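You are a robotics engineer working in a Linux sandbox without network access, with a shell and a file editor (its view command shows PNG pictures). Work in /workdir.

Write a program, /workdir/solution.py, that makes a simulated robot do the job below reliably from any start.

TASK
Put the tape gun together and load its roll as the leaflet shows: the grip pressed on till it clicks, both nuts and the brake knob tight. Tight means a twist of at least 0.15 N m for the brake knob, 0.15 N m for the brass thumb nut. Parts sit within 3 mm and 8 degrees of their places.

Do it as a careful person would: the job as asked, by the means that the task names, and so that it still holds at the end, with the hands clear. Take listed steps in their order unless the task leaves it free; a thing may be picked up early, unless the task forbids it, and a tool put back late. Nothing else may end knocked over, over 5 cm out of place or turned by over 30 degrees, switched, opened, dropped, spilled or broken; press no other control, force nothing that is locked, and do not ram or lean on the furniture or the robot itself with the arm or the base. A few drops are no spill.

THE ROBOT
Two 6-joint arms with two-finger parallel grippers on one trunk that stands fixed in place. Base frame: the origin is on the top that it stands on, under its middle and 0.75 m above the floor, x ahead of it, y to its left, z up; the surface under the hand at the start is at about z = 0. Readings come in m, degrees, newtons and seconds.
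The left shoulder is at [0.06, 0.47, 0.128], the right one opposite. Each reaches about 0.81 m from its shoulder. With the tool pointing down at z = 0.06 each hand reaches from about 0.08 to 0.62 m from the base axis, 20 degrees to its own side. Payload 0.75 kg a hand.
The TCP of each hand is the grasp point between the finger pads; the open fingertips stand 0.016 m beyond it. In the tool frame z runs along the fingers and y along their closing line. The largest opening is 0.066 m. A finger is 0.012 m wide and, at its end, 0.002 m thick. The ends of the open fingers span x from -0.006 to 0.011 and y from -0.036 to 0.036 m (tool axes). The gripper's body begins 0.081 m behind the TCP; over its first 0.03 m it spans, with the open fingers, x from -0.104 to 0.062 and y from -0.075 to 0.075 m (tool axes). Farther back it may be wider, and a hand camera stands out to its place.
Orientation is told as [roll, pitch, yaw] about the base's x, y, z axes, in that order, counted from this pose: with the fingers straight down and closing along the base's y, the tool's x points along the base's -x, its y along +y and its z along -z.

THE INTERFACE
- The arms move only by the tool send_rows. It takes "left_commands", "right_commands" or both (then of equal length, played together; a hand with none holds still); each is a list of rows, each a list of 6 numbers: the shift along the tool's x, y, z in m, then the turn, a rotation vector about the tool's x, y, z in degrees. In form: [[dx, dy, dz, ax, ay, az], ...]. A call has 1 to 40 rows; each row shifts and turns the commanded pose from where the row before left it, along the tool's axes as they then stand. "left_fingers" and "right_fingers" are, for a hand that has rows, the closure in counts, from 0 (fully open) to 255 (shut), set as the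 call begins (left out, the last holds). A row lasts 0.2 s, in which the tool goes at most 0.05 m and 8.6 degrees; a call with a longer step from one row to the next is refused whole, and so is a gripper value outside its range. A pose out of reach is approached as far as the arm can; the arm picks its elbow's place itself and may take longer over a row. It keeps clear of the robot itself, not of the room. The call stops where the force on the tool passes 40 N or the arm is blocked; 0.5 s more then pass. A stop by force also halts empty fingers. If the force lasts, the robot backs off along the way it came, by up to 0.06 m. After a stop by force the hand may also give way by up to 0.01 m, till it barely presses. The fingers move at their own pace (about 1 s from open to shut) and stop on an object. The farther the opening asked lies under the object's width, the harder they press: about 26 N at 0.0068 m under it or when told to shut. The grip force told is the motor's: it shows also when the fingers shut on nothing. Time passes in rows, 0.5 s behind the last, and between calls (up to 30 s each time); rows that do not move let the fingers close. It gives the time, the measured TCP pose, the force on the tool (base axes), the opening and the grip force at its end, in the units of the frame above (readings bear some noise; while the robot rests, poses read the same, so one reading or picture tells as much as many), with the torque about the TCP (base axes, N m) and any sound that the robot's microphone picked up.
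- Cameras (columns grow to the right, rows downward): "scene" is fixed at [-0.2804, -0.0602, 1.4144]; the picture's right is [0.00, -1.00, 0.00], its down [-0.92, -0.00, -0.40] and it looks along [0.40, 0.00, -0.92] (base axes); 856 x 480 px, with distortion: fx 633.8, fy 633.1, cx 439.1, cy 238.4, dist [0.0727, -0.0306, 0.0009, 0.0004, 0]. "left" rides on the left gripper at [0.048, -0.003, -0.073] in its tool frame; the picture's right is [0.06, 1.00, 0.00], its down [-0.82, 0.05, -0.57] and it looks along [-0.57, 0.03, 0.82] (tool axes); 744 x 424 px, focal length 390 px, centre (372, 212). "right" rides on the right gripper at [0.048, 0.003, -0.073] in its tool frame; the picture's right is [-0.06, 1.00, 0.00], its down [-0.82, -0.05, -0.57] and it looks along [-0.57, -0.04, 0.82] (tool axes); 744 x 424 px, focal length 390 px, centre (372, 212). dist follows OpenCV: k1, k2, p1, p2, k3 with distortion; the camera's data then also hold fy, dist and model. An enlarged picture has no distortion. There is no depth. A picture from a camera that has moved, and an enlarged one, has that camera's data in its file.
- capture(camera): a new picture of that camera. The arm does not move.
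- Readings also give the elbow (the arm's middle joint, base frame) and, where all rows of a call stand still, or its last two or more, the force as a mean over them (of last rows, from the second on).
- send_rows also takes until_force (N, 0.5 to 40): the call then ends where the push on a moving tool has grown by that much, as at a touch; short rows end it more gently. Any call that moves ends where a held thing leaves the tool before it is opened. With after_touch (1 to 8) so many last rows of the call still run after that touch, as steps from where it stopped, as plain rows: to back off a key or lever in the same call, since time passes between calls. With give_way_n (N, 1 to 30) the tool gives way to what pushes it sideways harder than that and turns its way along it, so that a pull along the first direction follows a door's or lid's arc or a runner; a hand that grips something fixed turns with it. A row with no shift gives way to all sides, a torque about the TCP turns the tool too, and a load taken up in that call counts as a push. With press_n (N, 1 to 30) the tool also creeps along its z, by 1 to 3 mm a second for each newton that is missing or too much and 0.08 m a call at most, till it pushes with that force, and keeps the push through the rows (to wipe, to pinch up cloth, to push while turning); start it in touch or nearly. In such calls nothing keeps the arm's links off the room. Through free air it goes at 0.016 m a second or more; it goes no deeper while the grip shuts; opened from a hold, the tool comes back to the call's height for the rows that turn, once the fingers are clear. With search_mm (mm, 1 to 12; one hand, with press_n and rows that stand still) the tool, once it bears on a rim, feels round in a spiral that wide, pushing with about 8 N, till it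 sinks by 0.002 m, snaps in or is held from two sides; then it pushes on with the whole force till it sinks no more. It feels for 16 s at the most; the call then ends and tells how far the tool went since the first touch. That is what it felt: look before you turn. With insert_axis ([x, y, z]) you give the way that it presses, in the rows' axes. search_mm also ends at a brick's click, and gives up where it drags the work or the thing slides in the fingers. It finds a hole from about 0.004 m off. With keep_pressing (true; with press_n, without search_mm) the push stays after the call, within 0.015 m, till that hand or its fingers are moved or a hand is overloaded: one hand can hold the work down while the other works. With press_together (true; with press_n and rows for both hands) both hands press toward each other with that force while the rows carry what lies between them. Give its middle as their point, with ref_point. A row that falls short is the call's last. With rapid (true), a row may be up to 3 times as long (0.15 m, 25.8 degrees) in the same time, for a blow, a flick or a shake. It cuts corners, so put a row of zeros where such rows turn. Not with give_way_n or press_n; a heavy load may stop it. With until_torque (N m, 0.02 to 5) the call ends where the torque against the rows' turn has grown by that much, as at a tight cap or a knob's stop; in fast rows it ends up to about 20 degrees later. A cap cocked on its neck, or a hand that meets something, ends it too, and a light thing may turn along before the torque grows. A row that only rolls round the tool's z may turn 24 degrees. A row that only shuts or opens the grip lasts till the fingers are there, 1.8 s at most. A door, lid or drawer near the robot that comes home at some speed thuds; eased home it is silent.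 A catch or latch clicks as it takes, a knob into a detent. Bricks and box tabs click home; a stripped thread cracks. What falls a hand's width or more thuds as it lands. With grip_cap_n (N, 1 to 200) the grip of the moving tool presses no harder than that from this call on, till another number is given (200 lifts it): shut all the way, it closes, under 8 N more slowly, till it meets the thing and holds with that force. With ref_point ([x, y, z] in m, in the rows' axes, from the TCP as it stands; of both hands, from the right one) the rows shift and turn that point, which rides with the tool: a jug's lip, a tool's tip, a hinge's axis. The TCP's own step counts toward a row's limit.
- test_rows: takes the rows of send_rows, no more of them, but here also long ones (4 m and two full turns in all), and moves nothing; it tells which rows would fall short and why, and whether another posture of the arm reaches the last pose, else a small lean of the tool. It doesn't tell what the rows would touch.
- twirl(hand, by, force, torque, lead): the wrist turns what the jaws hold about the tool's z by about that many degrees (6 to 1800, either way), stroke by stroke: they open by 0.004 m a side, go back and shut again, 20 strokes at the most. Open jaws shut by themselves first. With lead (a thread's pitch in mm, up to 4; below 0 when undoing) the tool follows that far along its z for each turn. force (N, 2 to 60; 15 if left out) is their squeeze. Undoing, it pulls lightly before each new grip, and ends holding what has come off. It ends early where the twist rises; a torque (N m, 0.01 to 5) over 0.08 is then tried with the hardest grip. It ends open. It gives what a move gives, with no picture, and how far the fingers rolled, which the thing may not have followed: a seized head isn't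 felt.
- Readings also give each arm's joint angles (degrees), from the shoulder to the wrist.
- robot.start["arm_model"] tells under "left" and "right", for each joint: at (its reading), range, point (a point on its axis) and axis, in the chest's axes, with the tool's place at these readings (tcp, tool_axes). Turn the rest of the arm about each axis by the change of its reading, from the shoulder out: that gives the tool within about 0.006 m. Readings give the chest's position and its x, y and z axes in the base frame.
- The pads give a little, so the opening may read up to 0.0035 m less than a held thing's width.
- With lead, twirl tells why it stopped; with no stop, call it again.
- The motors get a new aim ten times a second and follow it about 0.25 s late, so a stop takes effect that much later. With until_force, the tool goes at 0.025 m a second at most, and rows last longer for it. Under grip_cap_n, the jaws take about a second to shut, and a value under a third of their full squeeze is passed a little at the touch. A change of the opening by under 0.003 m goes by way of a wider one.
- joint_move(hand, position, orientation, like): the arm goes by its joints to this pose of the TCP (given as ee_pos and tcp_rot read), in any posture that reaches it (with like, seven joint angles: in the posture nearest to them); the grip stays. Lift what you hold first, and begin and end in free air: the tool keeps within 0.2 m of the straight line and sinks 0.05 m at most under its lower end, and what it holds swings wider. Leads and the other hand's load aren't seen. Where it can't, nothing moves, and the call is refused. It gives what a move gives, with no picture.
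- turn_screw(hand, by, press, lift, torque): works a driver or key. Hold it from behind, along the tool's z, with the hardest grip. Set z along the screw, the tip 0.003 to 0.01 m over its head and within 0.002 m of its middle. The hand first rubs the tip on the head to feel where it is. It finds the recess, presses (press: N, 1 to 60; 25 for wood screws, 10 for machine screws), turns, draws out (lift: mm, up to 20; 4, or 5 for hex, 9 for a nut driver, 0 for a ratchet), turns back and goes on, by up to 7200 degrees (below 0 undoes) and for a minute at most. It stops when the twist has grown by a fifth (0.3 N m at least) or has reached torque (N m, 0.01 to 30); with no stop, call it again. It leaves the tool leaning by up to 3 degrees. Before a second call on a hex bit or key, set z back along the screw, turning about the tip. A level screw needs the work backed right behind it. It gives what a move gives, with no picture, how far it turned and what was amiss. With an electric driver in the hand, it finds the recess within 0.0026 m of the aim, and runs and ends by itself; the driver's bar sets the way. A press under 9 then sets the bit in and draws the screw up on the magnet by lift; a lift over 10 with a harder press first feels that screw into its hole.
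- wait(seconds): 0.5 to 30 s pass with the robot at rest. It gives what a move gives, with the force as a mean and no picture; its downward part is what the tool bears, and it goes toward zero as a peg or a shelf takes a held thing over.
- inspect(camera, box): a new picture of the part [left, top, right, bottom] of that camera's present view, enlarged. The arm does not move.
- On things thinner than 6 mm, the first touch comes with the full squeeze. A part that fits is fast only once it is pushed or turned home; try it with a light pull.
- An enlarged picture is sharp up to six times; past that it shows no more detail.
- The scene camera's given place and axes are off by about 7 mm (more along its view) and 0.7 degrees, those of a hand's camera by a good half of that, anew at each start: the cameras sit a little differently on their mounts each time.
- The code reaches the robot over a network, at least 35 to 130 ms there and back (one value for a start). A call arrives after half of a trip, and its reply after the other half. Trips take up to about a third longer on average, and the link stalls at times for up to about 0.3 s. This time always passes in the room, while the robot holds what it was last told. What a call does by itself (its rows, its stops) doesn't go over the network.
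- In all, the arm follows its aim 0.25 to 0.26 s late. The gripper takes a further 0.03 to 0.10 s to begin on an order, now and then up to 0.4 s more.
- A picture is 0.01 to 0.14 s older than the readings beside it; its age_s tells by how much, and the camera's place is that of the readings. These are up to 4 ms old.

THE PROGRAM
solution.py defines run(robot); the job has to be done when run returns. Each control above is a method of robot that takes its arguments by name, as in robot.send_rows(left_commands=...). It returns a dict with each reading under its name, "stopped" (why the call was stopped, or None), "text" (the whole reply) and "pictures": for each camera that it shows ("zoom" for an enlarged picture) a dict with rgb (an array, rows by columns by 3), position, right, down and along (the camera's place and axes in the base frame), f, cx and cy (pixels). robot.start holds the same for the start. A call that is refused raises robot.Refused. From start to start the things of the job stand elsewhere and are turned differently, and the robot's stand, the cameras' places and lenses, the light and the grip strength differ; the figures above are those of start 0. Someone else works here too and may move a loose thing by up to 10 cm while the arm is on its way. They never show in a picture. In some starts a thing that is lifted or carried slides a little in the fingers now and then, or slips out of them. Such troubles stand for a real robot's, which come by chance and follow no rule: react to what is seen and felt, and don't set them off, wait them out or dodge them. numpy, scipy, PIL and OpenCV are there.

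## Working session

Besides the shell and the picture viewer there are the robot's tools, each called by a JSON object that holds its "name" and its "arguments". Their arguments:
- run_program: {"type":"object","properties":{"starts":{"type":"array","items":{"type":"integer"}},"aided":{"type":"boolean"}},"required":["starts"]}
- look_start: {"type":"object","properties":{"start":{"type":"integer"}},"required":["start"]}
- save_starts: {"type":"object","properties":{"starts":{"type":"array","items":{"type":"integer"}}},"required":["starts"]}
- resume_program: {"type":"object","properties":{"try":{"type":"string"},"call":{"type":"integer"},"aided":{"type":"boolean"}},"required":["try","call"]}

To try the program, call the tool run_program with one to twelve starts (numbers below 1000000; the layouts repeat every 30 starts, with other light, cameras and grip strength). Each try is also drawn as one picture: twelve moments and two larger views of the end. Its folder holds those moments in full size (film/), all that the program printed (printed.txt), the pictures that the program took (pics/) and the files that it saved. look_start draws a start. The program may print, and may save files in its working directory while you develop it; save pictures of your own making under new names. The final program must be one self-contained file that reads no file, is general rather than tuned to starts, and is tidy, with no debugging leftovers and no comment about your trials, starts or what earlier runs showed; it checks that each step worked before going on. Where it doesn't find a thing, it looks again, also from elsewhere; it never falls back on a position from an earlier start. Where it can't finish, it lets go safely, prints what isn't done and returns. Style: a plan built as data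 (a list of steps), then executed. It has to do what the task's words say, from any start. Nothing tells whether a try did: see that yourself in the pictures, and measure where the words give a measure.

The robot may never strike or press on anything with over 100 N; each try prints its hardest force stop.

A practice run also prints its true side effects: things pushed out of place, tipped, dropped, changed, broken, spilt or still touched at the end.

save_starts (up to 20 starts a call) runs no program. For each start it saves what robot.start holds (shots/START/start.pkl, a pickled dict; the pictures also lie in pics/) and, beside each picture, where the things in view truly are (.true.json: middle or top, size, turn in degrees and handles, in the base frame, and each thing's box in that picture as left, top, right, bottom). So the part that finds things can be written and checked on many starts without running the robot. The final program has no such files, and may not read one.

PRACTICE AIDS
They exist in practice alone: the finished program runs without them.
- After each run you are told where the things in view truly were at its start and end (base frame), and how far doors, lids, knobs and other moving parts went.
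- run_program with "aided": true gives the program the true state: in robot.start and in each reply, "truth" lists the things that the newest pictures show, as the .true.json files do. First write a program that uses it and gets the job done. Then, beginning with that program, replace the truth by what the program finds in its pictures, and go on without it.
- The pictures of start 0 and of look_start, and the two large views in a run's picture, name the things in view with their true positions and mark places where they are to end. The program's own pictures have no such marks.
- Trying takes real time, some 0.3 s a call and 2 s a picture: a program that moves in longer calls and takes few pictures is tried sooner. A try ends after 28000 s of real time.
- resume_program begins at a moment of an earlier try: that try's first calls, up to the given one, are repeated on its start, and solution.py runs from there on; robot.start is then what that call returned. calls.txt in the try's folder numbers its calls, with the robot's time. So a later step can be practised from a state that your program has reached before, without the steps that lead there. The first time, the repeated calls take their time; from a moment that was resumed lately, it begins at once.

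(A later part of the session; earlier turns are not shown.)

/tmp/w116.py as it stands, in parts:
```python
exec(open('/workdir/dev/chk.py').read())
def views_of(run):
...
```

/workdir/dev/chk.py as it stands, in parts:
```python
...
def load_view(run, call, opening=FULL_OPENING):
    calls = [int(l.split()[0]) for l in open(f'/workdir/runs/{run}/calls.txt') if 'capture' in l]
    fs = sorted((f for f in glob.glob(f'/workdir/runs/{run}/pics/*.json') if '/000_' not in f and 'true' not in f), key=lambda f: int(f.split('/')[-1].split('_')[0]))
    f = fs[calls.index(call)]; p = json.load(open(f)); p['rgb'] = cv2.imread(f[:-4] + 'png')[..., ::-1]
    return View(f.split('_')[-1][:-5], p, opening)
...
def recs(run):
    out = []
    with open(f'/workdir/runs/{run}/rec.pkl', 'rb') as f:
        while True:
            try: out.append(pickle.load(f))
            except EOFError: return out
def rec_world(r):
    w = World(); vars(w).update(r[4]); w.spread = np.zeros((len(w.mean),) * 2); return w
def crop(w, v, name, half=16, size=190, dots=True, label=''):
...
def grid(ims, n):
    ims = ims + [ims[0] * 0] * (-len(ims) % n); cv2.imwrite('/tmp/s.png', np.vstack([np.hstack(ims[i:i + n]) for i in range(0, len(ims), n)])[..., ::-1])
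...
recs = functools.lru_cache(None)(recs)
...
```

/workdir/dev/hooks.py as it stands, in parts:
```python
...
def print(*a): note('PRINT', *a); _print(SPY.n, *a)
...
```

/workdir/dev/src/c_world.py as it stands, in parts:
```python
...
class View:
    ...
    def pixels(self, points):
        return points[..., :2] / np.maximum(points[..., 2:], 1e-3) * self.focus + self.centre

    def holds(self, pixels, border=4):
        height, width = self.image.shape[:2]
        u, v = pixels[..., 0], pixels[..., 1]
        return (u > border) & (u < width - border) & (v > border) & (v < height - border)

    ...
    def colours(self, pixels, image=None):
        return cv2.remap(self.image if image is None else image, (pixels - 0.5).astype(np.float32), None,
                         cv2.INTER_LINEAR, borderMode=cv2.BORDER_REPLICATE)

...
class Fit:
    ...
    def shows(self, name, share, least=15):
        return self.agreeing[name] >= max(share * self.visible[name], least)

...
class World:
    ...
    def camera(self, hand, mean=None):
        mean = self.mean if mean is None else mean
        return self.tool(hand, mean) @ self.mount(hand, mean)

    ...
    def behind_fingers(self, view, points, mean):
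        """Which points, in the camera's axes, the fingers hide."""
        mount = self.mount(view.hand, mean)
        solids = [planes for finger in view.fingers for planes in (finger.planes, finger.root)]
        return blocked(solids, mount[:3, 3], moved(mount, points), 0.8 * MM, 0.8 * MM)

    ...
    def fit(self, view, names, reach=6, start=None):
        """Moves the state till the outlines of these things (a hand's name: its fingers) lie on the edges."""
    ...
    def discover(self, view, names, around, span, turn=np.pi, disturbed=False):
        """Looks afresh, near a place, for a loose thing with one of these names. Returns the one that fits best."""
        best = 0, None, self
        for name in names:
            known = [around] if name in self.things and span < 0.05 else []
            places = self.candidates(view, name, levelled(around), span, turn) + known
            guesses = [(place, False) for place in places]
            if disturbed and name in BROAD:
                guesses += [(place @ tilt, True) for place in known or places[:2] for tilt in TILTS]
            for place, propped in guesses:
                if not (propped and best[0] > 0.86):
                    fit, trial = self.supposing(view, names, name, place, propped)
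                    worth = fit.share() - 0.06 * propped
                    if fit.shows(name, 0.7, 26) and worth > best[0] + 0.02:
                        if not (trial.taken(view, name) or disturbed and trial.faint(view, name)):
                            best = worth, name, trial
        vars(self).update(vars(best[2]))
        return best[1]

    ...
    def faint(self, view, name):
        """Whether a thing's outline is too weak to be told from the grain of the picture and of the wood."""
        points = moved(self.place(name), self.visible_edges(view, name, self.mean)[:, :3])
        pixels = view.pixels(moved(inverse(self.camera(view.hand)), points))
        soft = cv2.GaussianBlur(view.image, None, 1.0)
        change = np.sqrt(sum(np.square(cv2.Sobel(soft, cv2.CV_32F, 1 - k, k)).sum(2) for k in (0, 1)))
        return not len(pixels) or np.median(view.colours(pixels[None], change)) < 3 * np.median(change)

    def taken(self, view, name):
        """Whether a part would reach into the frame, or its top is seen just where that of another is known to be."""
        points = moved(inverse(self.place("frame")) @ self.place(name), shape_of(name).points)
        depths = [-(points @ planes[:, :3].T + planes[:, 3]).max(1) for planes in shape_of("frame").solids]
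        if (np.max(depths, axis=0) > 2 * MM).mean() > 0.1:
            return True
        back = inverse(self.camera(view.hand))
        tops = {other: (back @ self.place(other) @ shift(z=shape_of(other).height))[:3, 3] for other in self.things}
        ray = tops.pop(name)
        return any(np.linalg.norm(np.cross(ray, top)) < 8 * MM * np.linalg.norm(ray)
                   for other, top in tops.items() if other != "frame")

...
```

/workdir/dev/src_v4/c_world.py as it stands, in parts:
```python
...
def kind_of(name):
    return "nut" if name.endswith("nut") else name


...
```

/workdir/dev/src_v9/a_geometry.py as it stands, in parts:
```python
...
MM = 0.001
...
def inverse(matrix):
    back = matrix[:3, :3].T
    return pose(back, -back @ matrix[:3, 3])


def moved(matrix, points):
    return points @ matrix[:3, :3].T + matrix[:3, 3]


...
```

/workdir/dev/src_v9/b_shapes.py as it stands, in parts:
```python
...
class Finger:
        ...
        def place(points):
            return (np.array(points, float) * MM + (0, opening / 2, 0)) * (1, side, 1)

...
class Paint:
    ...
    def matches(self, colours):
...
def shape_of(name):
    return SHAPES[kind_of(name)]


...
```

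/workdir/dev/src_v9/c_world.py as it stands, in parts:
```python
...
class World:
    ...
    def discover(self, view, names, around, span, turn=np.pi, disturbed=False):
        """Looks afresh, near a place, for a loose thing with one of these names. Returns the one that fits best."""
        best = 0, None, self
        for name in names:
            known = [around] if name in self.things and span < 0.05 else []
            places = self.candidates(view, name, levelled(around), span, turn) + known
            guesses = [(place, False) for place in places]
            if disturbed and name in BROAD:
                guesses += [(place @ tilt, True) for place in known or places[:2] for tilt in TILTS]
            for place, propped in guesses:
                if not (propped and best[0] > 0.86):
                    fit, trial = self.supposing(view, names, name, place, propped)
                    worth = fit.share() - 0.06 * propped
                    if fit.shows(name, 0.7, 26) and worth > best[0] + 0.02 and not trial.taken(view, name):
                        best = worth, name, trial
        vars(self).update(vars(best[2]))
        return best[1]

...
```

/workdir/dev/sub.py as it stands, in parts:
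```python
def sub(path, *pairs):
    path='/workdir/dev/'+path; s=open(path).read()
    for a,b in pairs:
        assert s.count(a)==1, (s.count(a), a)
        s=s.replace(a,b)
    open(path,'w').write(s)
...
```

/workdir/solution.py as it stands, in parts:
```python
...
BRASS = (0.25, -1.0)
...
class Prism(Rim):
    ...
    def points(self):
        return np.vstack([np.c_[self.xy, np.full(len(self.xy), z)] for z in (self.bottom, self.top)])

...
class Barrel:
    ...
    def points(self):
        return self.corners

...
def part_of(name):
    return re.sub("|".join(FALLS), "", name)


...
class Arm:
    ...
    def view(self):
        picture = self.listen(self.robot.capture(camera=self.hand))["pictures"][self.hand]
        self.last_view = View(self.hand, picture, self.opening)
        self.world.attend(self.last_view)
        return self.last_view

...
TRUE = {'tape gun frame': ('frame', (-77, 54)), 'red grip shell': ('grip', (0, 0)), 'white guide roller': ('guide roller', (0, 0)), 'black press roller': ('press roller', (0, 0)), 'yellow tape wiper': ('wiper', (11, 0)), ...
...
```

{"name": "run_program", "arguments": {"starts": [116,69,73,88], "aided": true}}

```text
start 116: the program ran to its end; ended at 368 s after 170 calls; force stops 0; side effects: roller board is still touched; picture: runs/038_start116/film.png
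truly, at the start (base frame, m): tape gun frame middle [0.266, 0.012, 0.048], turned -85.0 degrees; green brake washer middle [0.301, 0.208, 0.018], turned -99.0 degrees; orange roll hub middle [0.179, 0.238, 0.035], turned -99.0 degrees; brown tape roll middle [0.308, 0.334, 0.032], turned -99.0 degrees; white retaining disc middle [0.194, 0.367, 0.013], turned -99.0 degrees; brake spring middle [0.2, -0.34, 0.014], turned -90.0 degrees; black press roller middle [0.373, -0.19, 0.034], turned -90.0 degrees; white guide roller middle [0.373, -0.245, 0.034], turned -90.0 degrees; yellow tape wiper middle [0.365, -0.334, 0.034], turned -90.0 degrees; blue side bar middle [0.299, -0.21, 0.019], turned -90.0 degrees; brake knob middle [0.198, -0.287, 0.016], turned -90.0 degrees; brass thumb nut middle [0.2, -0.18, 0.015], turned -90.0 degrees; brass thumb nut middle [0.2, -0.23, 0.015], turned -90.0 degrees; red grip shell middle [0.259, -0.317, 0.016], turned -90.0 degrees; roller board middle [0.285, -0.265, 0.011], turned -90.0 degrees; tape gun leaflet middle [0.556, -0.327, 0.133], turned -96.0 degrees
truly, at the end (base frame, m): tape gun frame middle [0.266, 0.012, 0.048], turned -85.0 degrees; green brake washer middle [0.301, 0.208, 0.018], turned -99.0 degrees; orange roll hub middle [0.179, 0.238, 0.035], turned -99.0 degrees; brown tape roll middle [0.308, 0.334, 0.032], turned -99.0 degrees; white retaining disc middle [0.194, 0.367, 0.013], turned -99.0 degrees; black press roller middle [0.37, -0.19, 0.034], turned -89.0 degrees; white guide roller middle [0.37, -0.245, 0.034], turned -89.0 degrees; yellow tape wiper middle [0.363, -0.334, 0.034], turned -89.0 degrees; blue side bar middle [0.296, -0.211, 0.019], turned -89.0 degrees; brake knob middle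 [0.196, -0.289, 0.016], turned -89.0 degrees; brass thumb nut middle [0.215, -0.149, 0.01], turned -97.0 degrees; red grip shell middle [0.257, -0.318, 0.016], turned -89.0 degrees; roller board middle [0.282, -0.266, 0.011], turned -89.0 degrees; reel board middle [0.249, 0.293, 0.012], turned -99.0 degrees; packing tape roll middle [0.334, 0.513, 0.024], turned -97.0 degrees; free end of the full spare tape roll middle [0.074, 0.689, 0.234], turned to 0.0 degrees (shut -10.0, open 178.0)
truly, parts that move: free end of the full spare tape roll turns from -10 (shut) to 178 (open) degrees: 0 at the start, 0 to 0 on the way, 0 at the end
52 first nut: dropped
101 first nut: the first nut was missed by the fingers
118 first nut: the first nut is not where it was
142 first nut: the first nut was missed by the fingers
170 first nut: the first nut was missed by the fingers
170 first nut FAILED [(0, [0.196, -0.185, 0.015]), (47, [0.215, -0.149, 0.01])]

start 69: the program ran to its end; ended at 202 s after 116 calls; force stops 0; side effects: none; picture: runs/038_start69/film.png
truly, at the start (base frame, m): tape gun frame middle [0.283, 0.013, 0.048], turned -94.0 degrees; green brake washer middle [0.389, 0.204, 0.018], turned -90.0 degrees; orange roll hub middle [0.264, 0.215, 0.035], turned -90.0 degrees; brown tape roll middle [0.377, 0.329, 0.032], turned -90.0 degrees; white retaining disc middle [0.259, 0.345, 0.013], turned -90.0 degrees; brake spring middle [0.179, -0.342, 0.014], turned -87.0 degrees; black press roller middle [0.345, -0.184, 0.034], turned -87.0 degrees; white guide roller middle [0.347, -0.239, 0.034], turned -87.0 degrees; yellow tape wiper middle [0.343, -0.329, 0.034], turned -87.0 degrees; blue side bar middle [0.272,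 -0.208, 0.019], turned -87.0 degrees; brake knob middle [0.174, -0.289, 0.016], turned -87.0 degrees; brass thumb nut middle [0.172, -0.182, 0.015], turned -87.0 degrees; brass thumb nut middle [0.174, -0.232, 0.015], turned -87.0 degrees; red grip shell middle [0.237, -0.316, 0.016], turned -87.0 degrees; roller board middle [0.26, -0.263, 0.011], turned -87.0 degrees; tape gun leaflet middle [0.535, -0.355, 0.133], turned -79.0 degrees
truly, at the end (base frame, m): tape gun frame middle [0.285, 0.016, 0.048], turned -92.0 degrees; green brake washer middle [0.389, 0.204, 0.018], turned -90.0 degrees; orange roll hub middle [0.264, 0.215, 0.035], turned -90.0 degrees; brown tape roll middle [0.377, 0.329, 0.032], turned -90.0 degrees; white retaining disc middle [0.259, 0.345, 0.013], turned -90.0 degrees; brake spring middle [0.179, -0.342, 0.014], turned -87.0 degrees; black press roller middle [0.345, -0.184, 0.034], turned -87.0 degrees; white guide roller middle [0.347, -0.239, 0.034], turned -87.0 degrees; yellow tape wiper middle [0.343, -0.329, 0.034], turned -87.0 degrees; blue side bar middle [0.272, -0.208, 0.019], turned -87.0 degrees; brake knob middle [0.174, -0.289, 0.016], turned -87.0 degrees; brass thumb nut middle [0.171, -0.182, 0.015], turned -87.0 degrees; brass thumb nut middle [0.267, 0.019, 0.075], turned -154.0 degrees; red grip shell middle [0.237, -0.316, 0.016], turned -87.0 degrees; reel board middle [0.324, 0.279, 0.012], turned -90.0 degrees; packing tape roll middle [0.304, 0.514, 0.024], turned -90.0 degrees
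55 first nut: dropped
116 first nut OK [(0, [0.171, -0.182, 0.015]), (0, [0.267, 0.019, 0.075])]

start 73: the program ran to its end; ended at 409 s after 188 calls; force stops 0; side effects: none; picture: runs/038_start73/film.png
truly, at the start (base frame, m): tape gun frame middle [0.287, -0.013, 0.048], turned -90.0 degrees; green brake washer middle [0.349, 0.194, 0.018], turned -92.0 degrees; orange roll hub middle [0.224, 0.208, 0.035], turned -92.0 degrees; brown tape roll middle [0.34, 0.32, 0.032], turned -92.0 degrees; white retaining disc middle [0.222, 0.338, 0.013], turned -92.0 degrees; brake spring middle [0.189, -0.332, 0.014], turned -88.0 degrees; black press roller middle [0.355, -0.175, 0.034], turned -88.0 degrees; white guide roller middle [0.358, -0.23, 0.034], turned -88.0 degrees; yellow tape wiper middle [0.353, -0.32, 0.034], turned -88.0 degrees; blue side bar middle [0.282, -0.198, 0.019], turned -88.0 degrees; brake knob middle [0.184, -0.279, 0.016], turned -88.0 degrees; brass thumb nut middle [0.182, -0.172, 0.015], turned -88.0 degrees; brass thumb nut middle [0.184, -0.222, 0.015], turned -88.0 degrees; red grip shell middle [0.247, -0.307, 0.016], turned -88.0 degrees; roller board middle [0.27, -0.254, 0.011], turned -88.0 degrees; tape gun leaflet middle [0.543, -0.326, 0.133], turned -79.0 degrees
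truly, at the end (base frame, m): tape gun frame middle [0.287, -0.013, 0.048], turned -90.0 degrees; green brake washer middle [0.349, 0.194, 0.018], turned -92.0 degrees; orange roll hub middle [0.224, 0.208, 0.035], turned -92.0 degrees; brown tape roll middle [0.34, 0.32, 0.032], turned -92.0 degrees; white retaining disc middle [0.222, 0.338, 0.013], turned -92.0 degrees; brake spring middle [0.189, -0.332, 0.014], turned -88.0 degrees; black press roller middle [0.355, -0.175, 0.034], turned -88.0 degrees; white guide roller middle [0.358, -0.23, 0.034], turned -88.0 degrees; blue side bar middle [0.282, -0.198, 0.019], turned -88.0 degrees; brake knob middle [0.185, -0.279, 0.016], turned -88.0 degrees; brass thumb nut middle [0.182, -0.172, 0.015], turned -88.0 degrees; brass thumb nut middle [0.19, -0.192, 0.017], turned -66.0 degrees; red grip shell middle [0.254, -0.308, 0.016], turned -89.0 degrees; roller board middle [0.271, -0.254, 0.011], turned -88.0 degrees; reel board middle [0.286, 0.271, 0.012], turned -92.0 degrees; packing tape roll middle [0.349, 0.485, 0.024], turned -86.0 degrees
52 first nut: dropped
85 first nut: a place is out of the right arm's reach
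95 first nut: the first nut is not where it was
124 first nut: the first nut was missed by the fingers
188 first nut: the first nut has slipped in the fingers
188 first nut FAILED [(0, [0.182, -0.172, 0.015]), (41, [0.19, -0.192, 0.017])]

start 88: the program ran to its end; ended at 565 s after 237 calls; force stops 0; side effects: none; picture: runs/038_start88/film.png
truly, at the start (base frame, m): tape gun frame middle [0.272, 0.021, 0.048], turned -88.0 degrees; green brake washer middle [0.325, 0.198, 0.018], turned -93.0 degrees; orange roll hub middle [0.201, 0.215, 0.035], turned -93.0 degrees; brown tape roll middle [0.319, 0.324, 0.032], turned -93.0 degrees; white retaining disc middle [0.202, 0.345, 0.013], turned -93.0 degrees; brake spring middle [0.193, -0.341, 0.014], turned -83.0 degrees; black press roller middle [0.347, -0.172, 0.034], turned -83.0 degrees; white guide roller middle [0.354, -0.226, 0.034], turned -83.0 degrees; yellow tape wiper middle [0.356, -0.316, 0.034], turned -83.0 degrees; blue side bar middle [0.276, -0.2, 0.019], turned -83.0 degrees; brake knob middle [0.185, -0.289, 0.016], turned -83.0 degrees; brass thumb nut middle [0.174, -0.182, 0.015], turned -83.0 degrees; brass thumb nut middle [0.18, -0.232, 0.015], turned -83.0 degrees; red grip shell middle [0.249, -0.311, 0.016], turned -83.0 degrees; roller board middle [0.269, -0.256, 0.011], turned -83.0 degrees; tape gun leaflet middle [0.532, -0.306, 0.133], turned -94.0 degrees
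truly, at the end (base frame, m): tape gun frame middle [0.272, 0.021, 0.048], turned -88.0 degrees; green brake washer middle [0.325, 0.198, 0.018], turned -93.0 degrees; orange roll hub middle [0.201, 0.215, 0.035], turned -93.0 degrees; brown tape roll middle [0.319, 0.324, 0.032], turned -93.0 degrees; white retaining disc middle [0.202, 0.345, 0.013], turned -93.0 degrees; brake spring middle [0.193, -0.341, 0.014], turned -83.0 degrees; black press roller middle [0.347, -0.172, 0.034], turned -83.0 degrees; white guide roller middle [0.354, -0.226, 0.034], turned -83.0 degrees; yellow tape wiper middle [0.356, -0.316, 0.034], turned -83.0 degrees; blue side bar middle [0.276, -0.2, 0.019], turned -83.0 degrees; brake knob middle [0.185, -0.289, 0.016], turned -83.0 degrees; brass thumb nut middle [0.046, -0.24, 0.007], turned -68.0 degrees; brass thumb nut middle [0.221, -0.143, 0.011], turned 122.0 degrees; red grip shell middle [0.249, -0.311, 0.016], turned -83.0 degrees; roller board middle [0.269, -0.256, 0.011], turned -83.0 degrees; reel board middle [0.264, 0.276, 0.012], turned -93.0 degrees
51 first nut: dropped
81 first nut: the first nut is not where it was
101 first nut: the first nut is not where it was
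133 first nut: the first nut is not where it was
237 first nut: the first nut is not where it was
237 first nut FAILED [(0, [0.046, -0.24, 0.007]), (154, [0.221, -0.143, 0.011])]
```

```bash
cd /workdir; for s in 116 73 88; do echo == $s; grep -E "DROP|discover|PRINT|fingers" runs/038_start$s/log.txt | awk '/DROP/{f=1} f' | cut -c1-150 | head -42; done
```

```text
== 116
50 104s DROP first nut [214.7 -155.8 119.6]
52 106s PRINT first nut: dropped
55 109s fingers 12.0 -> 12.1 0.1
57 112s fingers 66.0 -> 65.6 0.1
62 120s discover right first nut on its side True 0.87/72 [164.9 -286. 3.7] est-true [-35.1 -106. -4.3] tilt est 0.1 true 0 yaw -90.0
64 136s discover right first nut False [0.85/29, 0.79/37, 0.76/39] 
66 140s discover right first nut False [0.77/24, 0.67/29, 0.63/41] 
68 145s discover right first nut False [0.80/25, 0.86/30, 0.60/36] 
70 148s discover right first nut on its side True 0.83/58 [284.7 -245. -2.1] est-true [84.7 -65. -10.1] tilt est 0.5 true 0 yaw -90.0
72 163s discover right first nut on its side True 0.86/75 [272.9 -244.4 -2.1] est-true [72.9 -64.4 -10.1] tilt est 0.4 true 0 yaw -90.0
74 167s discover right first nut False [0.60/43, 0.60/53, 0.56/47] 
76 172s discover right first nut False [0.72/30, 0.59/50, 0.72/46] 
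79 179s discover right first nut on its side True 0.71/42 [262.3 -253.2 -6.4] est-true [62.3 -73.2 -14.4] tilt est 0.0 true 0 yaw -90.0
81 183s discover right first nut False [0.51/37, 0.60/53, 0.63/41] 
83 187s discover right first nut on its side True 0.79/52 [217.9 -151.8 -3.1] est-true [0.9 -2.8 -0.1] tilt est 0.1 true 54 yaw -88.0
85 201s discover right first nut on its side True 0.70/45 [219.8 -149.4 -1.1] est-true [2.8 -0.4 1.9] tilt est 0.2 true 54 yaw -88.0
87 204s discover right first nut on its side True 0.88/58 [216.6 -153.3 -2.1] est-true [-0.4 -4.3 0.9] tilt est 0.2 true 54 yaw -88.0
89 209s discover right first nut on its side True 0.81/47 [213.9 -155.9 0.4] est-true [-3.1 -6.9 3.4] tilt est 0.0 true 54 yaw -88.0
91 215s discover right first nut on its side True 0.90/53 [214.4 -149.1 -1.1] est-true [-2.6 -0.1 1.9] tilt est 0.0 true 54 yaw -88.0
93 219s discover right first nut on its side True 0.83/55 [216.7 -154.2 -7.] est-true [-0.3 -5.2 -4.] tilt est 0.1 true 54 yaw -88.0
96 222s fingers 36.0 -> 35.4 0.1
101 227s PRINT first nut: the first nut was missed by the fingers
104 230s fingers 47.6 -> 46.6 0.1
106 233s fingers 66.0 -> 65.6 0.1
112 242s discover right first nut True 1.00/72 [195.6 -186.5 6.6] est-true [-0.4 -1.5 -1.4] tilt est 0.1 true 0 yaw -83.0
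114 256s discover right first nut True 1.00/73 [196.2 -186.5 8.1] est-true [0.2 -1.5 0.1] tilt est 0.4 true 0 yaw -83.0
116 260s discover right first nut True 0.99/71 [194.8 -186.6 8.6] est-true [-1.2 -1.6 0.6] tilt est 0.2 true 0 yaw -83.0
118 266s discover right first nut False [0.97/70] 
118 266s PRINT first nut: the first nut is not where it was
121 269s fingers 77.6 -> 65.6 0.1
123 272s fingers 66.0 -> 65.6 0.0
128 280s discover right first nut on its side True 0.93/80 [300.8 -180.5 9.4] est-true [85.8 -30.5 13.4] tilt est 0.5 true 50 yaw -96.0
130 294s discover right first nut on its side True 0.88/64 [314.9 -180.9 4.2] est-true [99.9 -30.9 8.2] tilt est 0.5 true 50 yaw -96.0
132 298s discover right first nut on its side True 0.64/38 [303. -162.4 1.8] est-true [88. -12.4 5.8] tilt est 0.1 true 50 yaw -96.0
135 306s discover right first nut on its side True 0.71/48 [324.3 -179.9 -4.3] est-true [109.3 -29.9 -0.3] tilt est 0.2 true 50 yaw -96.0
138 310s fingers 36.0 -> 35.6 0.1
142 313s PRINT first nut: the first nut was missed by the fingers
145 316s fingers 47.9 -> 47.1 0.0
147 320s fingers 66.0 -> 65.8 0.0
153 329s discover right first nut True 0.66/47 [210.7 -150.7 -7.5] est-true [-4.3 -0.7 -3.5] tilt est 0.1 true 49 yaw -96.0
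155 343s discover right first nut on its side True 0.82/46 [220.9 -150.2 -5.7] est-true [5.9 -0.2 -1.7] tilt est 0.0 true 49 yaw -96.0
157 346s discover right first nut on its side True 0.83/48 [217.9 -156.3 -5.1] est-true [2.9 -6.3 -1.1] tilt est 0.0 true 49 yaw -96.0
== 73
50 105s DROP first nut [208.4 -181. 119.7]
52 107s PRINT first nut: dropped
55 110s fingers 12.0 -> 12.0 0.1
57 113s fingers 66.0 -> 65.9 0.1
62 120s discover right first nut on its side True 0.97/83 [309.8 -166.2 2.1] est-true [108.8 14.8 -0.9] tilt est 0.5 true 34 yaw -100.0
64 136s discover right first nut on its side True 0.87/78 [302.6 -166.2 -7.8] est-true [101.6 14.8 -10.8] tilt est 0.9 true 34 yaw -100.0
66 140s discover right first nut False [0.71/51, 0.54/48, 0.60/50] 
68 145s discover right first nut on its side True 0.71/40 [319.7 -154.7 -4.9] est-true [118.7 26.3 -7.9] tilt est 0.1 true 34 yaw -100.0
71 152s discover right first nut False [0.58/42, 0.58/52, 0.51/42] 
73 156s discover right first nut on its side True 0.77/48 [298.3 -150.9 -3.7] est-true [97.3 30.1 -6.7] tilt est 0.2 true 34 yaw -100.0
75 159s discover right first nut on its side True 0.90/63 [261.9 -233.4 -7.3] est-true [60.9 -52.4 -10.3] tilt est 0.6 true 34 yaw -100.0
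77 173s discover right first nut on its side True 0.81/57 [272. -232. -13.7] est-true [71. -51. -16.7] tilt est 0.5 true 34 yaw -100.0
79 177s discover right first nut False [0.59/43, 0.53/47, 0.51/32] 
81 182s discover right first nut False [0.73/49, 0.53/47, 0.49/41] 
83 188s discover right first nut on its side True 0.74/43 [254.1 -228.9 -14.3] est-true [53.1 -47.9 -17.3] tilt est 0.0 true 34 yaw -100.0
85 191s discover right first nut on its side True 0.78/50 [255.1 -240.7 -9.6] est-true [54.1 -59.7 -12.6] tilt est 0.2 true 34 yaw -100.0
85 191s PRINT first nut: a place is out of the right arms reach
88 194s fingers 77.9 -> 65.9 0.1
90 197s fingers 66.0 -> 65.9 0.1
95 207s discover right first nut on its side False [0.44/34] 
95 207s PRINT first nut: the first nut is not where it was
98 210s fingers 77.9 -> 65.9 0.0
100 213s fingers 66.0 -> 65.9 0.1
105 221s discover right first nut on its side True 0.84/64 [258.2 -232.7 0.5] est-true [57.2 -51.7 -2.5] tilt est 0.4 true 34 yaw -100.0
107 236s discover right first nut on its side True 0.81/57 [267.4 -232.4 -10.6] est-true [66.4 -51.4 -13.6] tilt est 0.7 true 34 yaw -100.0
109 240s discover right first nut False [0.65/47, 0.49/43, 0.58/37] 
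111 245s discover right first nut False [0.59/43, 0.50/45, 0.46/38] 
113 251s discover right first nut False [0.54/37, 0.63/56, 0.59/27] 
115 255s discover right first nut on its side True 0.75/44 [259.8 -239.2 -5.6] est-true [58.8 -58.2 -8.6] tilt est 0.1 true 34 yaw -100.0
117 259s discover right first nut on its side True 0.69/38 [249.2 -246.7 -5.3] est-true [48.2 -65.7 -8.3] tilt est 0.1 true 34 yaw -100.0
120 262s fingers 36.0 -> 36.0 0.0
124 265s PRINT first nut: the first nut was missed by the fingers
127 268s fingers 48.2 -> 48.2 0.0
129 271s fingers 66.0 -> 65.9 0.1
135 280s discover right grip True 1.00/62 [260.4 -309.6 5.8] est-true [6.4 -1.6 -2.2] tilt est 0.0 true 0 yaw -89.0
135 280s discover right first nut on its side True 0.87/78 [257.4 -232.5 4.8] est-true [56.4 -51.5 1.8] tilt est 0.2 true 34 yaw -99.0
137 295s discover right first nut on its side True 0.78/70 [271. -231.5 -3.8] est-true [70. -50.5 -6.8] tilt est 0.7 true 34 yaw -99.0
139 299s discover right first nut on its side True 0.82/47 [260.4 -239.5 -2.7] est-true [59.4 -58.5 -5.7] tilt est 0.1 true 34 yaw -99.0
141 304s discover right first nut False [0.56/37, 0.51/46, 0.46/38] 
143 310s discover right first nut on its side True 0.75/42 [256.6 -236.9 -2.4] est-true [55.6 -55.9 -5.4] tilt est 0.1 true 34 yaw -99.0
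145 314s discover right first nut True 0.70/51 [258.2 -238.7 1.1] est-true [57.2 -57.7 -1.9] tilt est 0.2 true 34 yaw -99.0
147 318s discover right first nut on its side True 0.80/70 [156.8 -239.8 3.1] est-true [-25.2 -67.8 -4.9] tilt est 0.2 true 0 yaw -88.0
== 88
49 100s DROP first nut [217.2 -120.7 120.]
51 102s PRINT first nut: dropped
54 105s fingers 12.0 -> 12.2 0.0
56 109s fingers 66.0 -> 66.1 0.0
61 115s discover right first nut upside down True 0.81/31 [355.2 -224.8 2.] est-true [134.2 -81.8 4.] tilt est 0.0 true 154 yaw 122.0
63 131s discover right first nut False [0.72/20, 0.69/26, 0.68/17] 
65 134s discover right first nut True 0.95/28 [360.6 -226.2 -1.4] est-true [139.6 -83.2 0.6] tilt est 0.0 true 154 yaw 122.0
67 139s discover right first nut on its side True 1.00/26 [363.3 -222.2 -8.7] est-true [142.3 -79.2 -6.7] tilt est 0.0 true 154 yaw 122.0
69 146s discover right first nut on its side True 0.70/61 [381.1 -234.5 0.2] est-true [160.1 -91.5 2.2] tilt est 0.1 true 154 yaw 122.0
71 150s discover right first nut False [0.00/0, 0.00/0, 0.29/2] 
73 153s discover right first nut True 0.70/51 [220.7 -140.1 8.2] est-true [-0.3 2.9 10.2] tilt est 0.2 true 154 yaw 122.0
75 167s discover right first nut on its side True 0.95/53 [216.2 -143. 4.5] est-true [-4.8 -0. 6.5] tilt est 0.3 true 154 yaw 122.0
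77 171s discover right first nut on its side True 0.87/48 [222.6 -142.1 0.5] est-true [1.6 0.9 2.5] tilt est 0.2 true 154 yaw 122.0
79 176s discover right first nut on its side True 0.80/43 [228.6 -140. -8.2] est-true [7.6 3. -6.2] tilt est 0.0 true 154 yaw 122.0
81 179s discover right first nut on its side False [0.64/42] 
81 179s PRINT first nut: the first nut is not where it was
84 182s fingers 78.1 -> 66.1 0.0
86 184s fingers 66.0 -> 66.1 0.0
91 191s discover right first nut True 0.82/30 [357.7 -222.6 6.3] est-true [136.7 -79.6 8.3] tilt est 0.0 true 154 yaw 122.0
93 205s discover right first nut True 0.64/17 [360.1 -224.6 2.9] est-true [139.1 -81.6 4.9] tilt est 0.1 true 154 yaw 122.0
95 209s discover right first nut False [0.57/16, 0.62/19, 1.00/5] 
97 214s discover right first nut False [0.84/18, 0.80/21, 0.47/25] 
99 220s discover right first nut True 0.87/33 [358.5 -225.8 0.7] est-true [137.5 -82.8 2.7] tilt est 0.1 true 154 yaw 122.0
101 223s discover right first nut False [0.59/14] 
101 223s PRINT first nut: the first nut is not where it was
104 226s fingers 78.1 -> 66.1 0.0
106 229s fingers 66.0 -> 66.1 0.0
111 238s discover right first nut on its side True 0.77/69 [260.3 -234.9 -2.4] est-true [39.3 -91.9 -0.4] tilt est 0.8 true 154 yaw 122.0
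113 251s discover right first nut False [0.24/16, 0.39/34, 0.65/54] 
115 254s discover right first nut False [0.51/37, 0.26/23, 0.30/25] 
117 259s discover right first nut False [0.36/25, 0.37/33, 0.53/35] 
120 264s discover right first nut on its side True 0.90/64 [249.9 -236.5 -4.2] est-true [75.9 -54.5 -12.2] tilt est 0.5 true 0 yaw -83.0
122 277s discover right first nut on its side True 0.70/57 [278.3 -233.9 -11.7] est-true [57.3 -90.9 -9.7] tilt est 0.7 true 154 yaw 122.0
124 280s discover right first nut False [0.38/28, 0.40/35, 0.40/23] 
126 286s discover right first nut False [0.49/20, 0.37/33, 0.41/26] 
128 292s discover right first nut False [None, 0.47/31, 0.38/6] 
130 295s discover right first nut on its side True 0.74/32 [304.1 -243.6 -13.7] est-true [83.1 -100.6 -11.7] tilt est 0.4 true 154 yaw 122.0
133 302s discover right first nut on its side False [0.75/15] 
133 302s PRINT first nut: the first nut is not where it was
136 305s fingers 78.1 -> 66.1 0.1
138 308s fingers 66.0 -> 66.1 0.1
143 319s discover right first nut on its side True 0.94/85 [251.6 -235.7 3.1] est-true [77.6 -53.7 -4.9] tilt est 0.4 true 0 yaw -83.0
```

```bash
cd /workdir; python3 dev/build.py final; grep -n "BRASS\|class Paint" -A0 dev/src/b_shapes.py | head; sed -n '/^class Paint/,/^$/p' dev/src/b_shapes.py; sed -n '/def matches/,/^$/p' dev/src/b_shapes.py; grep -n "nut" dev/src/b_shapes.py; cat > /tmp/ct3.py <<'E'
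import re
exec(open('/tmp/w116.py').read().split("if __name__")[0])
ims = []; rowsout = []
for run in sorted(os.listdir('/workdir/runs')):
    if run[:3] not in ('038', '034', '033', '032', '031') or not os.path.exists(f'/workdir/runs/{run}/rec.pkl'): continue
    L = [l for l in open(f'/workdir/runs/{run}/log.txt') if ' discover ' in l and ' True ' in l and 'nut' in l]
    want = {(int(m[1]), m[2]): m[3] for l in L for m in [re.match(r'(\d+) \d+s +discover \w+ (.*?) True (\S+)', l)] if m}
    caps = [int(l.split()[0]) for l in open(f'/workdir/runs/{run}/calls.txt') if 'capture' in l]
    for r in recs(run):
        if len(r[3]) == 1 and (r[0], r[3][0]) in want and r[0] in caps:
            name = r[3][0]; sh = want.pop((r[0], name)); v = load_view(run, r[0], r[2]); w = rec_world(r)
            T = min([np.linalg.norm(np.array(t['centre'][:2]) - w.place(name)[:2, 3]) for t in r[5] if 'nut' in t['name']], default=9) / MM
            P = shape_of(name).points; mid = P.mean(0); rel = inverse(w.camera(v.hand)) @ w.place(name)
            pts = moved(rel, np.vstack([mid + k * (P - mid) for k in (0.75, 0.5)])); px = v.pixels(pts)
            px = px[v.holds(px) & ~w.behind_fingers(v, pts, w.mean)]
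            if not len(px): continue
            c = v.colours(px[None])[0]; share = shape_of(name).paint.matches(c[None])[0].mean(); med = np.median(c, axis=0)
            rowsout.append((T < 14, share, med[2] / med[0], run, r[0], name))
            if run[:3] == '038' and (T > 14 or 'side' in name): ims.append((T < 14, crop(w, v, name, half=22, size=128, dots=False, label='%s %.2f %.2f' % ('T' if T < 14 else 'F', share, med[2] / med[0]))))
    recs.cache_clear()
grid([i for t, i in ims if not t][:48] + [i for t, i in ims if t][:24], 12)
t = np.array([r[1:3] for r in rowsout if r[0]]); f = np.array([r[1:3] for r in rowsout if not r[0]])
print('true', len(t), np.percentile(t[:, 0], [0, 1, 5, 50]), np.percentile(t[:, 1], [50, 95, 99, 100])); print('false', len(f), np.percentile(f[:, 0], [25, 50, 75, 90, 100]), np.percentile(f[:, 1], [0, 10, 25, 50]))
print(sorted((round(r[1], 2), *r[3:]) for r in rowsout if r[0])[:5])
E
timeout 120 python3 /tmp/ct3.py
```

```text
1933 lines
13:BRASS = (0.25, -1.0)
--
161:class Paint:
--
257:        Paint(8, 12.5, BRASS, -0.55),
--
285:        Paint(5, 13, BRASS, -0.55),
--
289:        Paint(2.5, 23, BRASS, -0.3),
class Paint:
    """The colour on a ring round a shape's origin: log red and log blue over green, and log brightness."""
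    radius: float
    z: float
    hue: tuple
    brightness: float

    def matches(self, colours):
        logs = np.log(colours + 3)
        hue = np.stack([logs[..., 0] - logs[..., 1], logs[..., 2] - logs[..., 1]], -1) - DAYLIGHT
        wanted = np.array(self.hue)
        strength = np.clip(hue @ wanted / (wanted @ wanted + 1e-9), 0.25, 1.5)
        return ((np.linalg.norm(hue - strength[..., None] * wanted, axis=-1) < 0.17 + 0.15 * np.linalg.norm(wanted))
                & (np.abs(logs.mean(-1) - np.log(80) - self.brightness) < 0.75))

256:    "nut": Shape(
284:    "nut upside down": Shape(
288:    "nut on its side": Shape(
true 244 [0.28 0.55 0.79 0.92] [0.3  0.36 0.37 0.58]
false 52 [0.86 0.97 1.   1.   1.  ] [0.23 0.32 0.75 0.81]
[(np.float64(0.28), '038_start116', 91, 'first nut on its side'), (np.float64(0.49), '038_start116', 93, 'first nut on its side'), (np.float64(0.54), '038_start116', 163, 'first nut on its side'), (np.float64(0.57), '038_start116', 87, 'first nut on its side'), (np.float64(0.62), '038_start116', 83, 'first nut on its side')]
```

View /tmp/s.png

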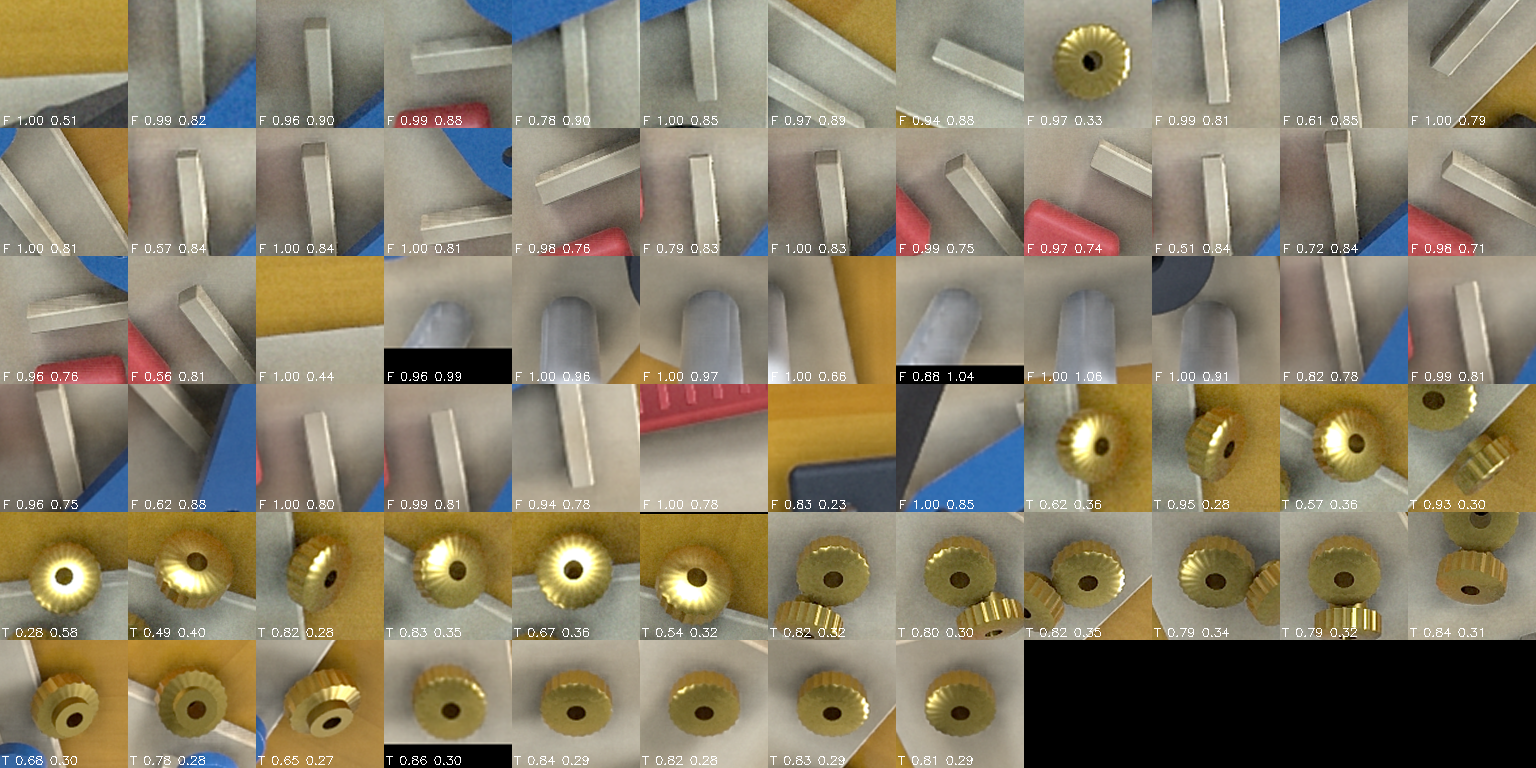

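```bash
cd /workdir; python3 - <<'E'
exec(open('/workdir/dev/sub.py').read())
import os; os.chdir('/workdir/dev')
sub('src/c_world.py',
('''                    if fit.shows(name, 0.7, 26) and worth > best[0] + 0.02:
                        if not (trial.taken(view, name) or disturbed and trial.faint(view, name)):
                            best = worth, name, trial
''','''                    if fit.shows(name, 0.7, 26) and worth > best[0] + 0.02 and not trial.taken(view, name):
                        if not (disturbed and (trial.faint(view, name) or trial.dull(view, name))):
                            best = worth, name, trial
'''),
('''    def taken(self, view, name):
''','''    def dull(self, view, name):
        """Whether a brass part lacks its colour; a board's rail has much the outline of a nut on its side."""
        shape = shape_of(name)
        inside = 0.65 * shape.points + 0.35 * shape.points.mean(0)
        pixels = view.pixels(moved(inverse(self.camera(view.hand)) @ self.place(name), inside))
        red, _, blue = np.median(view.colours(pixels[None])[0], axis=0)
        return shape.paint.hue == BRASS and blue > 0.57 * red

    def taken(self, view, name):
'''))
E
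cat > /tmp/ct4.py <<'E'
import re
exec(open('/tmp/w116.py').read().split("if __name__")[0])
res = {}
for run in sorted(os.listdir('/workdir/runs')):
    if run[:3] not in ('038', '036', '034', '033', '032', '031') or not os.path.exists(f'/workdir/runs/{run}/rec.pkl'): continue
    L = [l for l in open(f'/workdir/runs/{run}/log.txt') if ' discover ' in l and ' True ' in l and ('nut' in l or run[:3] in ('034', '036'))]
    want = {(int(m[1]), m[2]): m[3] for l in L for m in [re.match(r'(\d+) \d+s +discover \w+ (.*?) True (\S+)', l)] if m}
    caps = [int(l.split()[0]) for l in open(f'/workdir/runs/{run}/calls.txt') if 'capture' in l]
    for r in recs(run):
        if len(r[3]) == 1 and (r[0], r[3][0]) in want and r[0] in caps and (r[0] > 40 or 'nut' in r[3][0]):
            name = r[3][0]; want.pop((r[0], name)); v = load_view(run, r[0], r[2]); w = rec_world(r)
            T = min([np.linalg.norm(np.array(t['centre'][:2]) - w.place(name)[:2, 3]) for t in r[5] if TRUE[t['name']][0] == kind_of(part_of(name))], default=9) / MM
            key = ('nut' if 'nut' in name else 'other', 'true' if T < 25 else 'false', 'faint' * int(w.faint(v, name)) + 'dull' * int(w.dull(v, name)) or 'kept')
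            res.setdefault(key, []).append((run[:3] + run[9:], r[0], name))
    recs.cache_clear()
for k in sorted(res): print(k, len(res[k]), res[k][:4] if k[1] == 'true' and k[2] != 'kept' else '')
E
python3 dev/build.py final; python3 dev/lint.py solution.py | grep -v "unused local"; awk 'length>120' solution.py; grep -n "BRASS" solution.py; timeout 100 python3 /tmp/ct4.py
```

```text
1941 lines
long lines []
166:BRASS = (0.25, -1.0)
410:        Paint(8, 12.5, BRASS, -0.55),
438:        Paint(5, 13, BRASS, -0.55),
442:        Paint(2.5, 23, BRASS, -0.3),
831:        return shape.paint.hue == BRASS and blue > 0.57 * red
('nut', 'false', 'dull') 40 
('nut', 'false', 'faintdull') 3 
('nut', 'false', 'kept') 3 
('nut', 'true', 'kept') 267 
('other', 'false', 'faint') 3 
('other', 'false', 'kept') 17 
('other', 'true', 'kept') 399 
```

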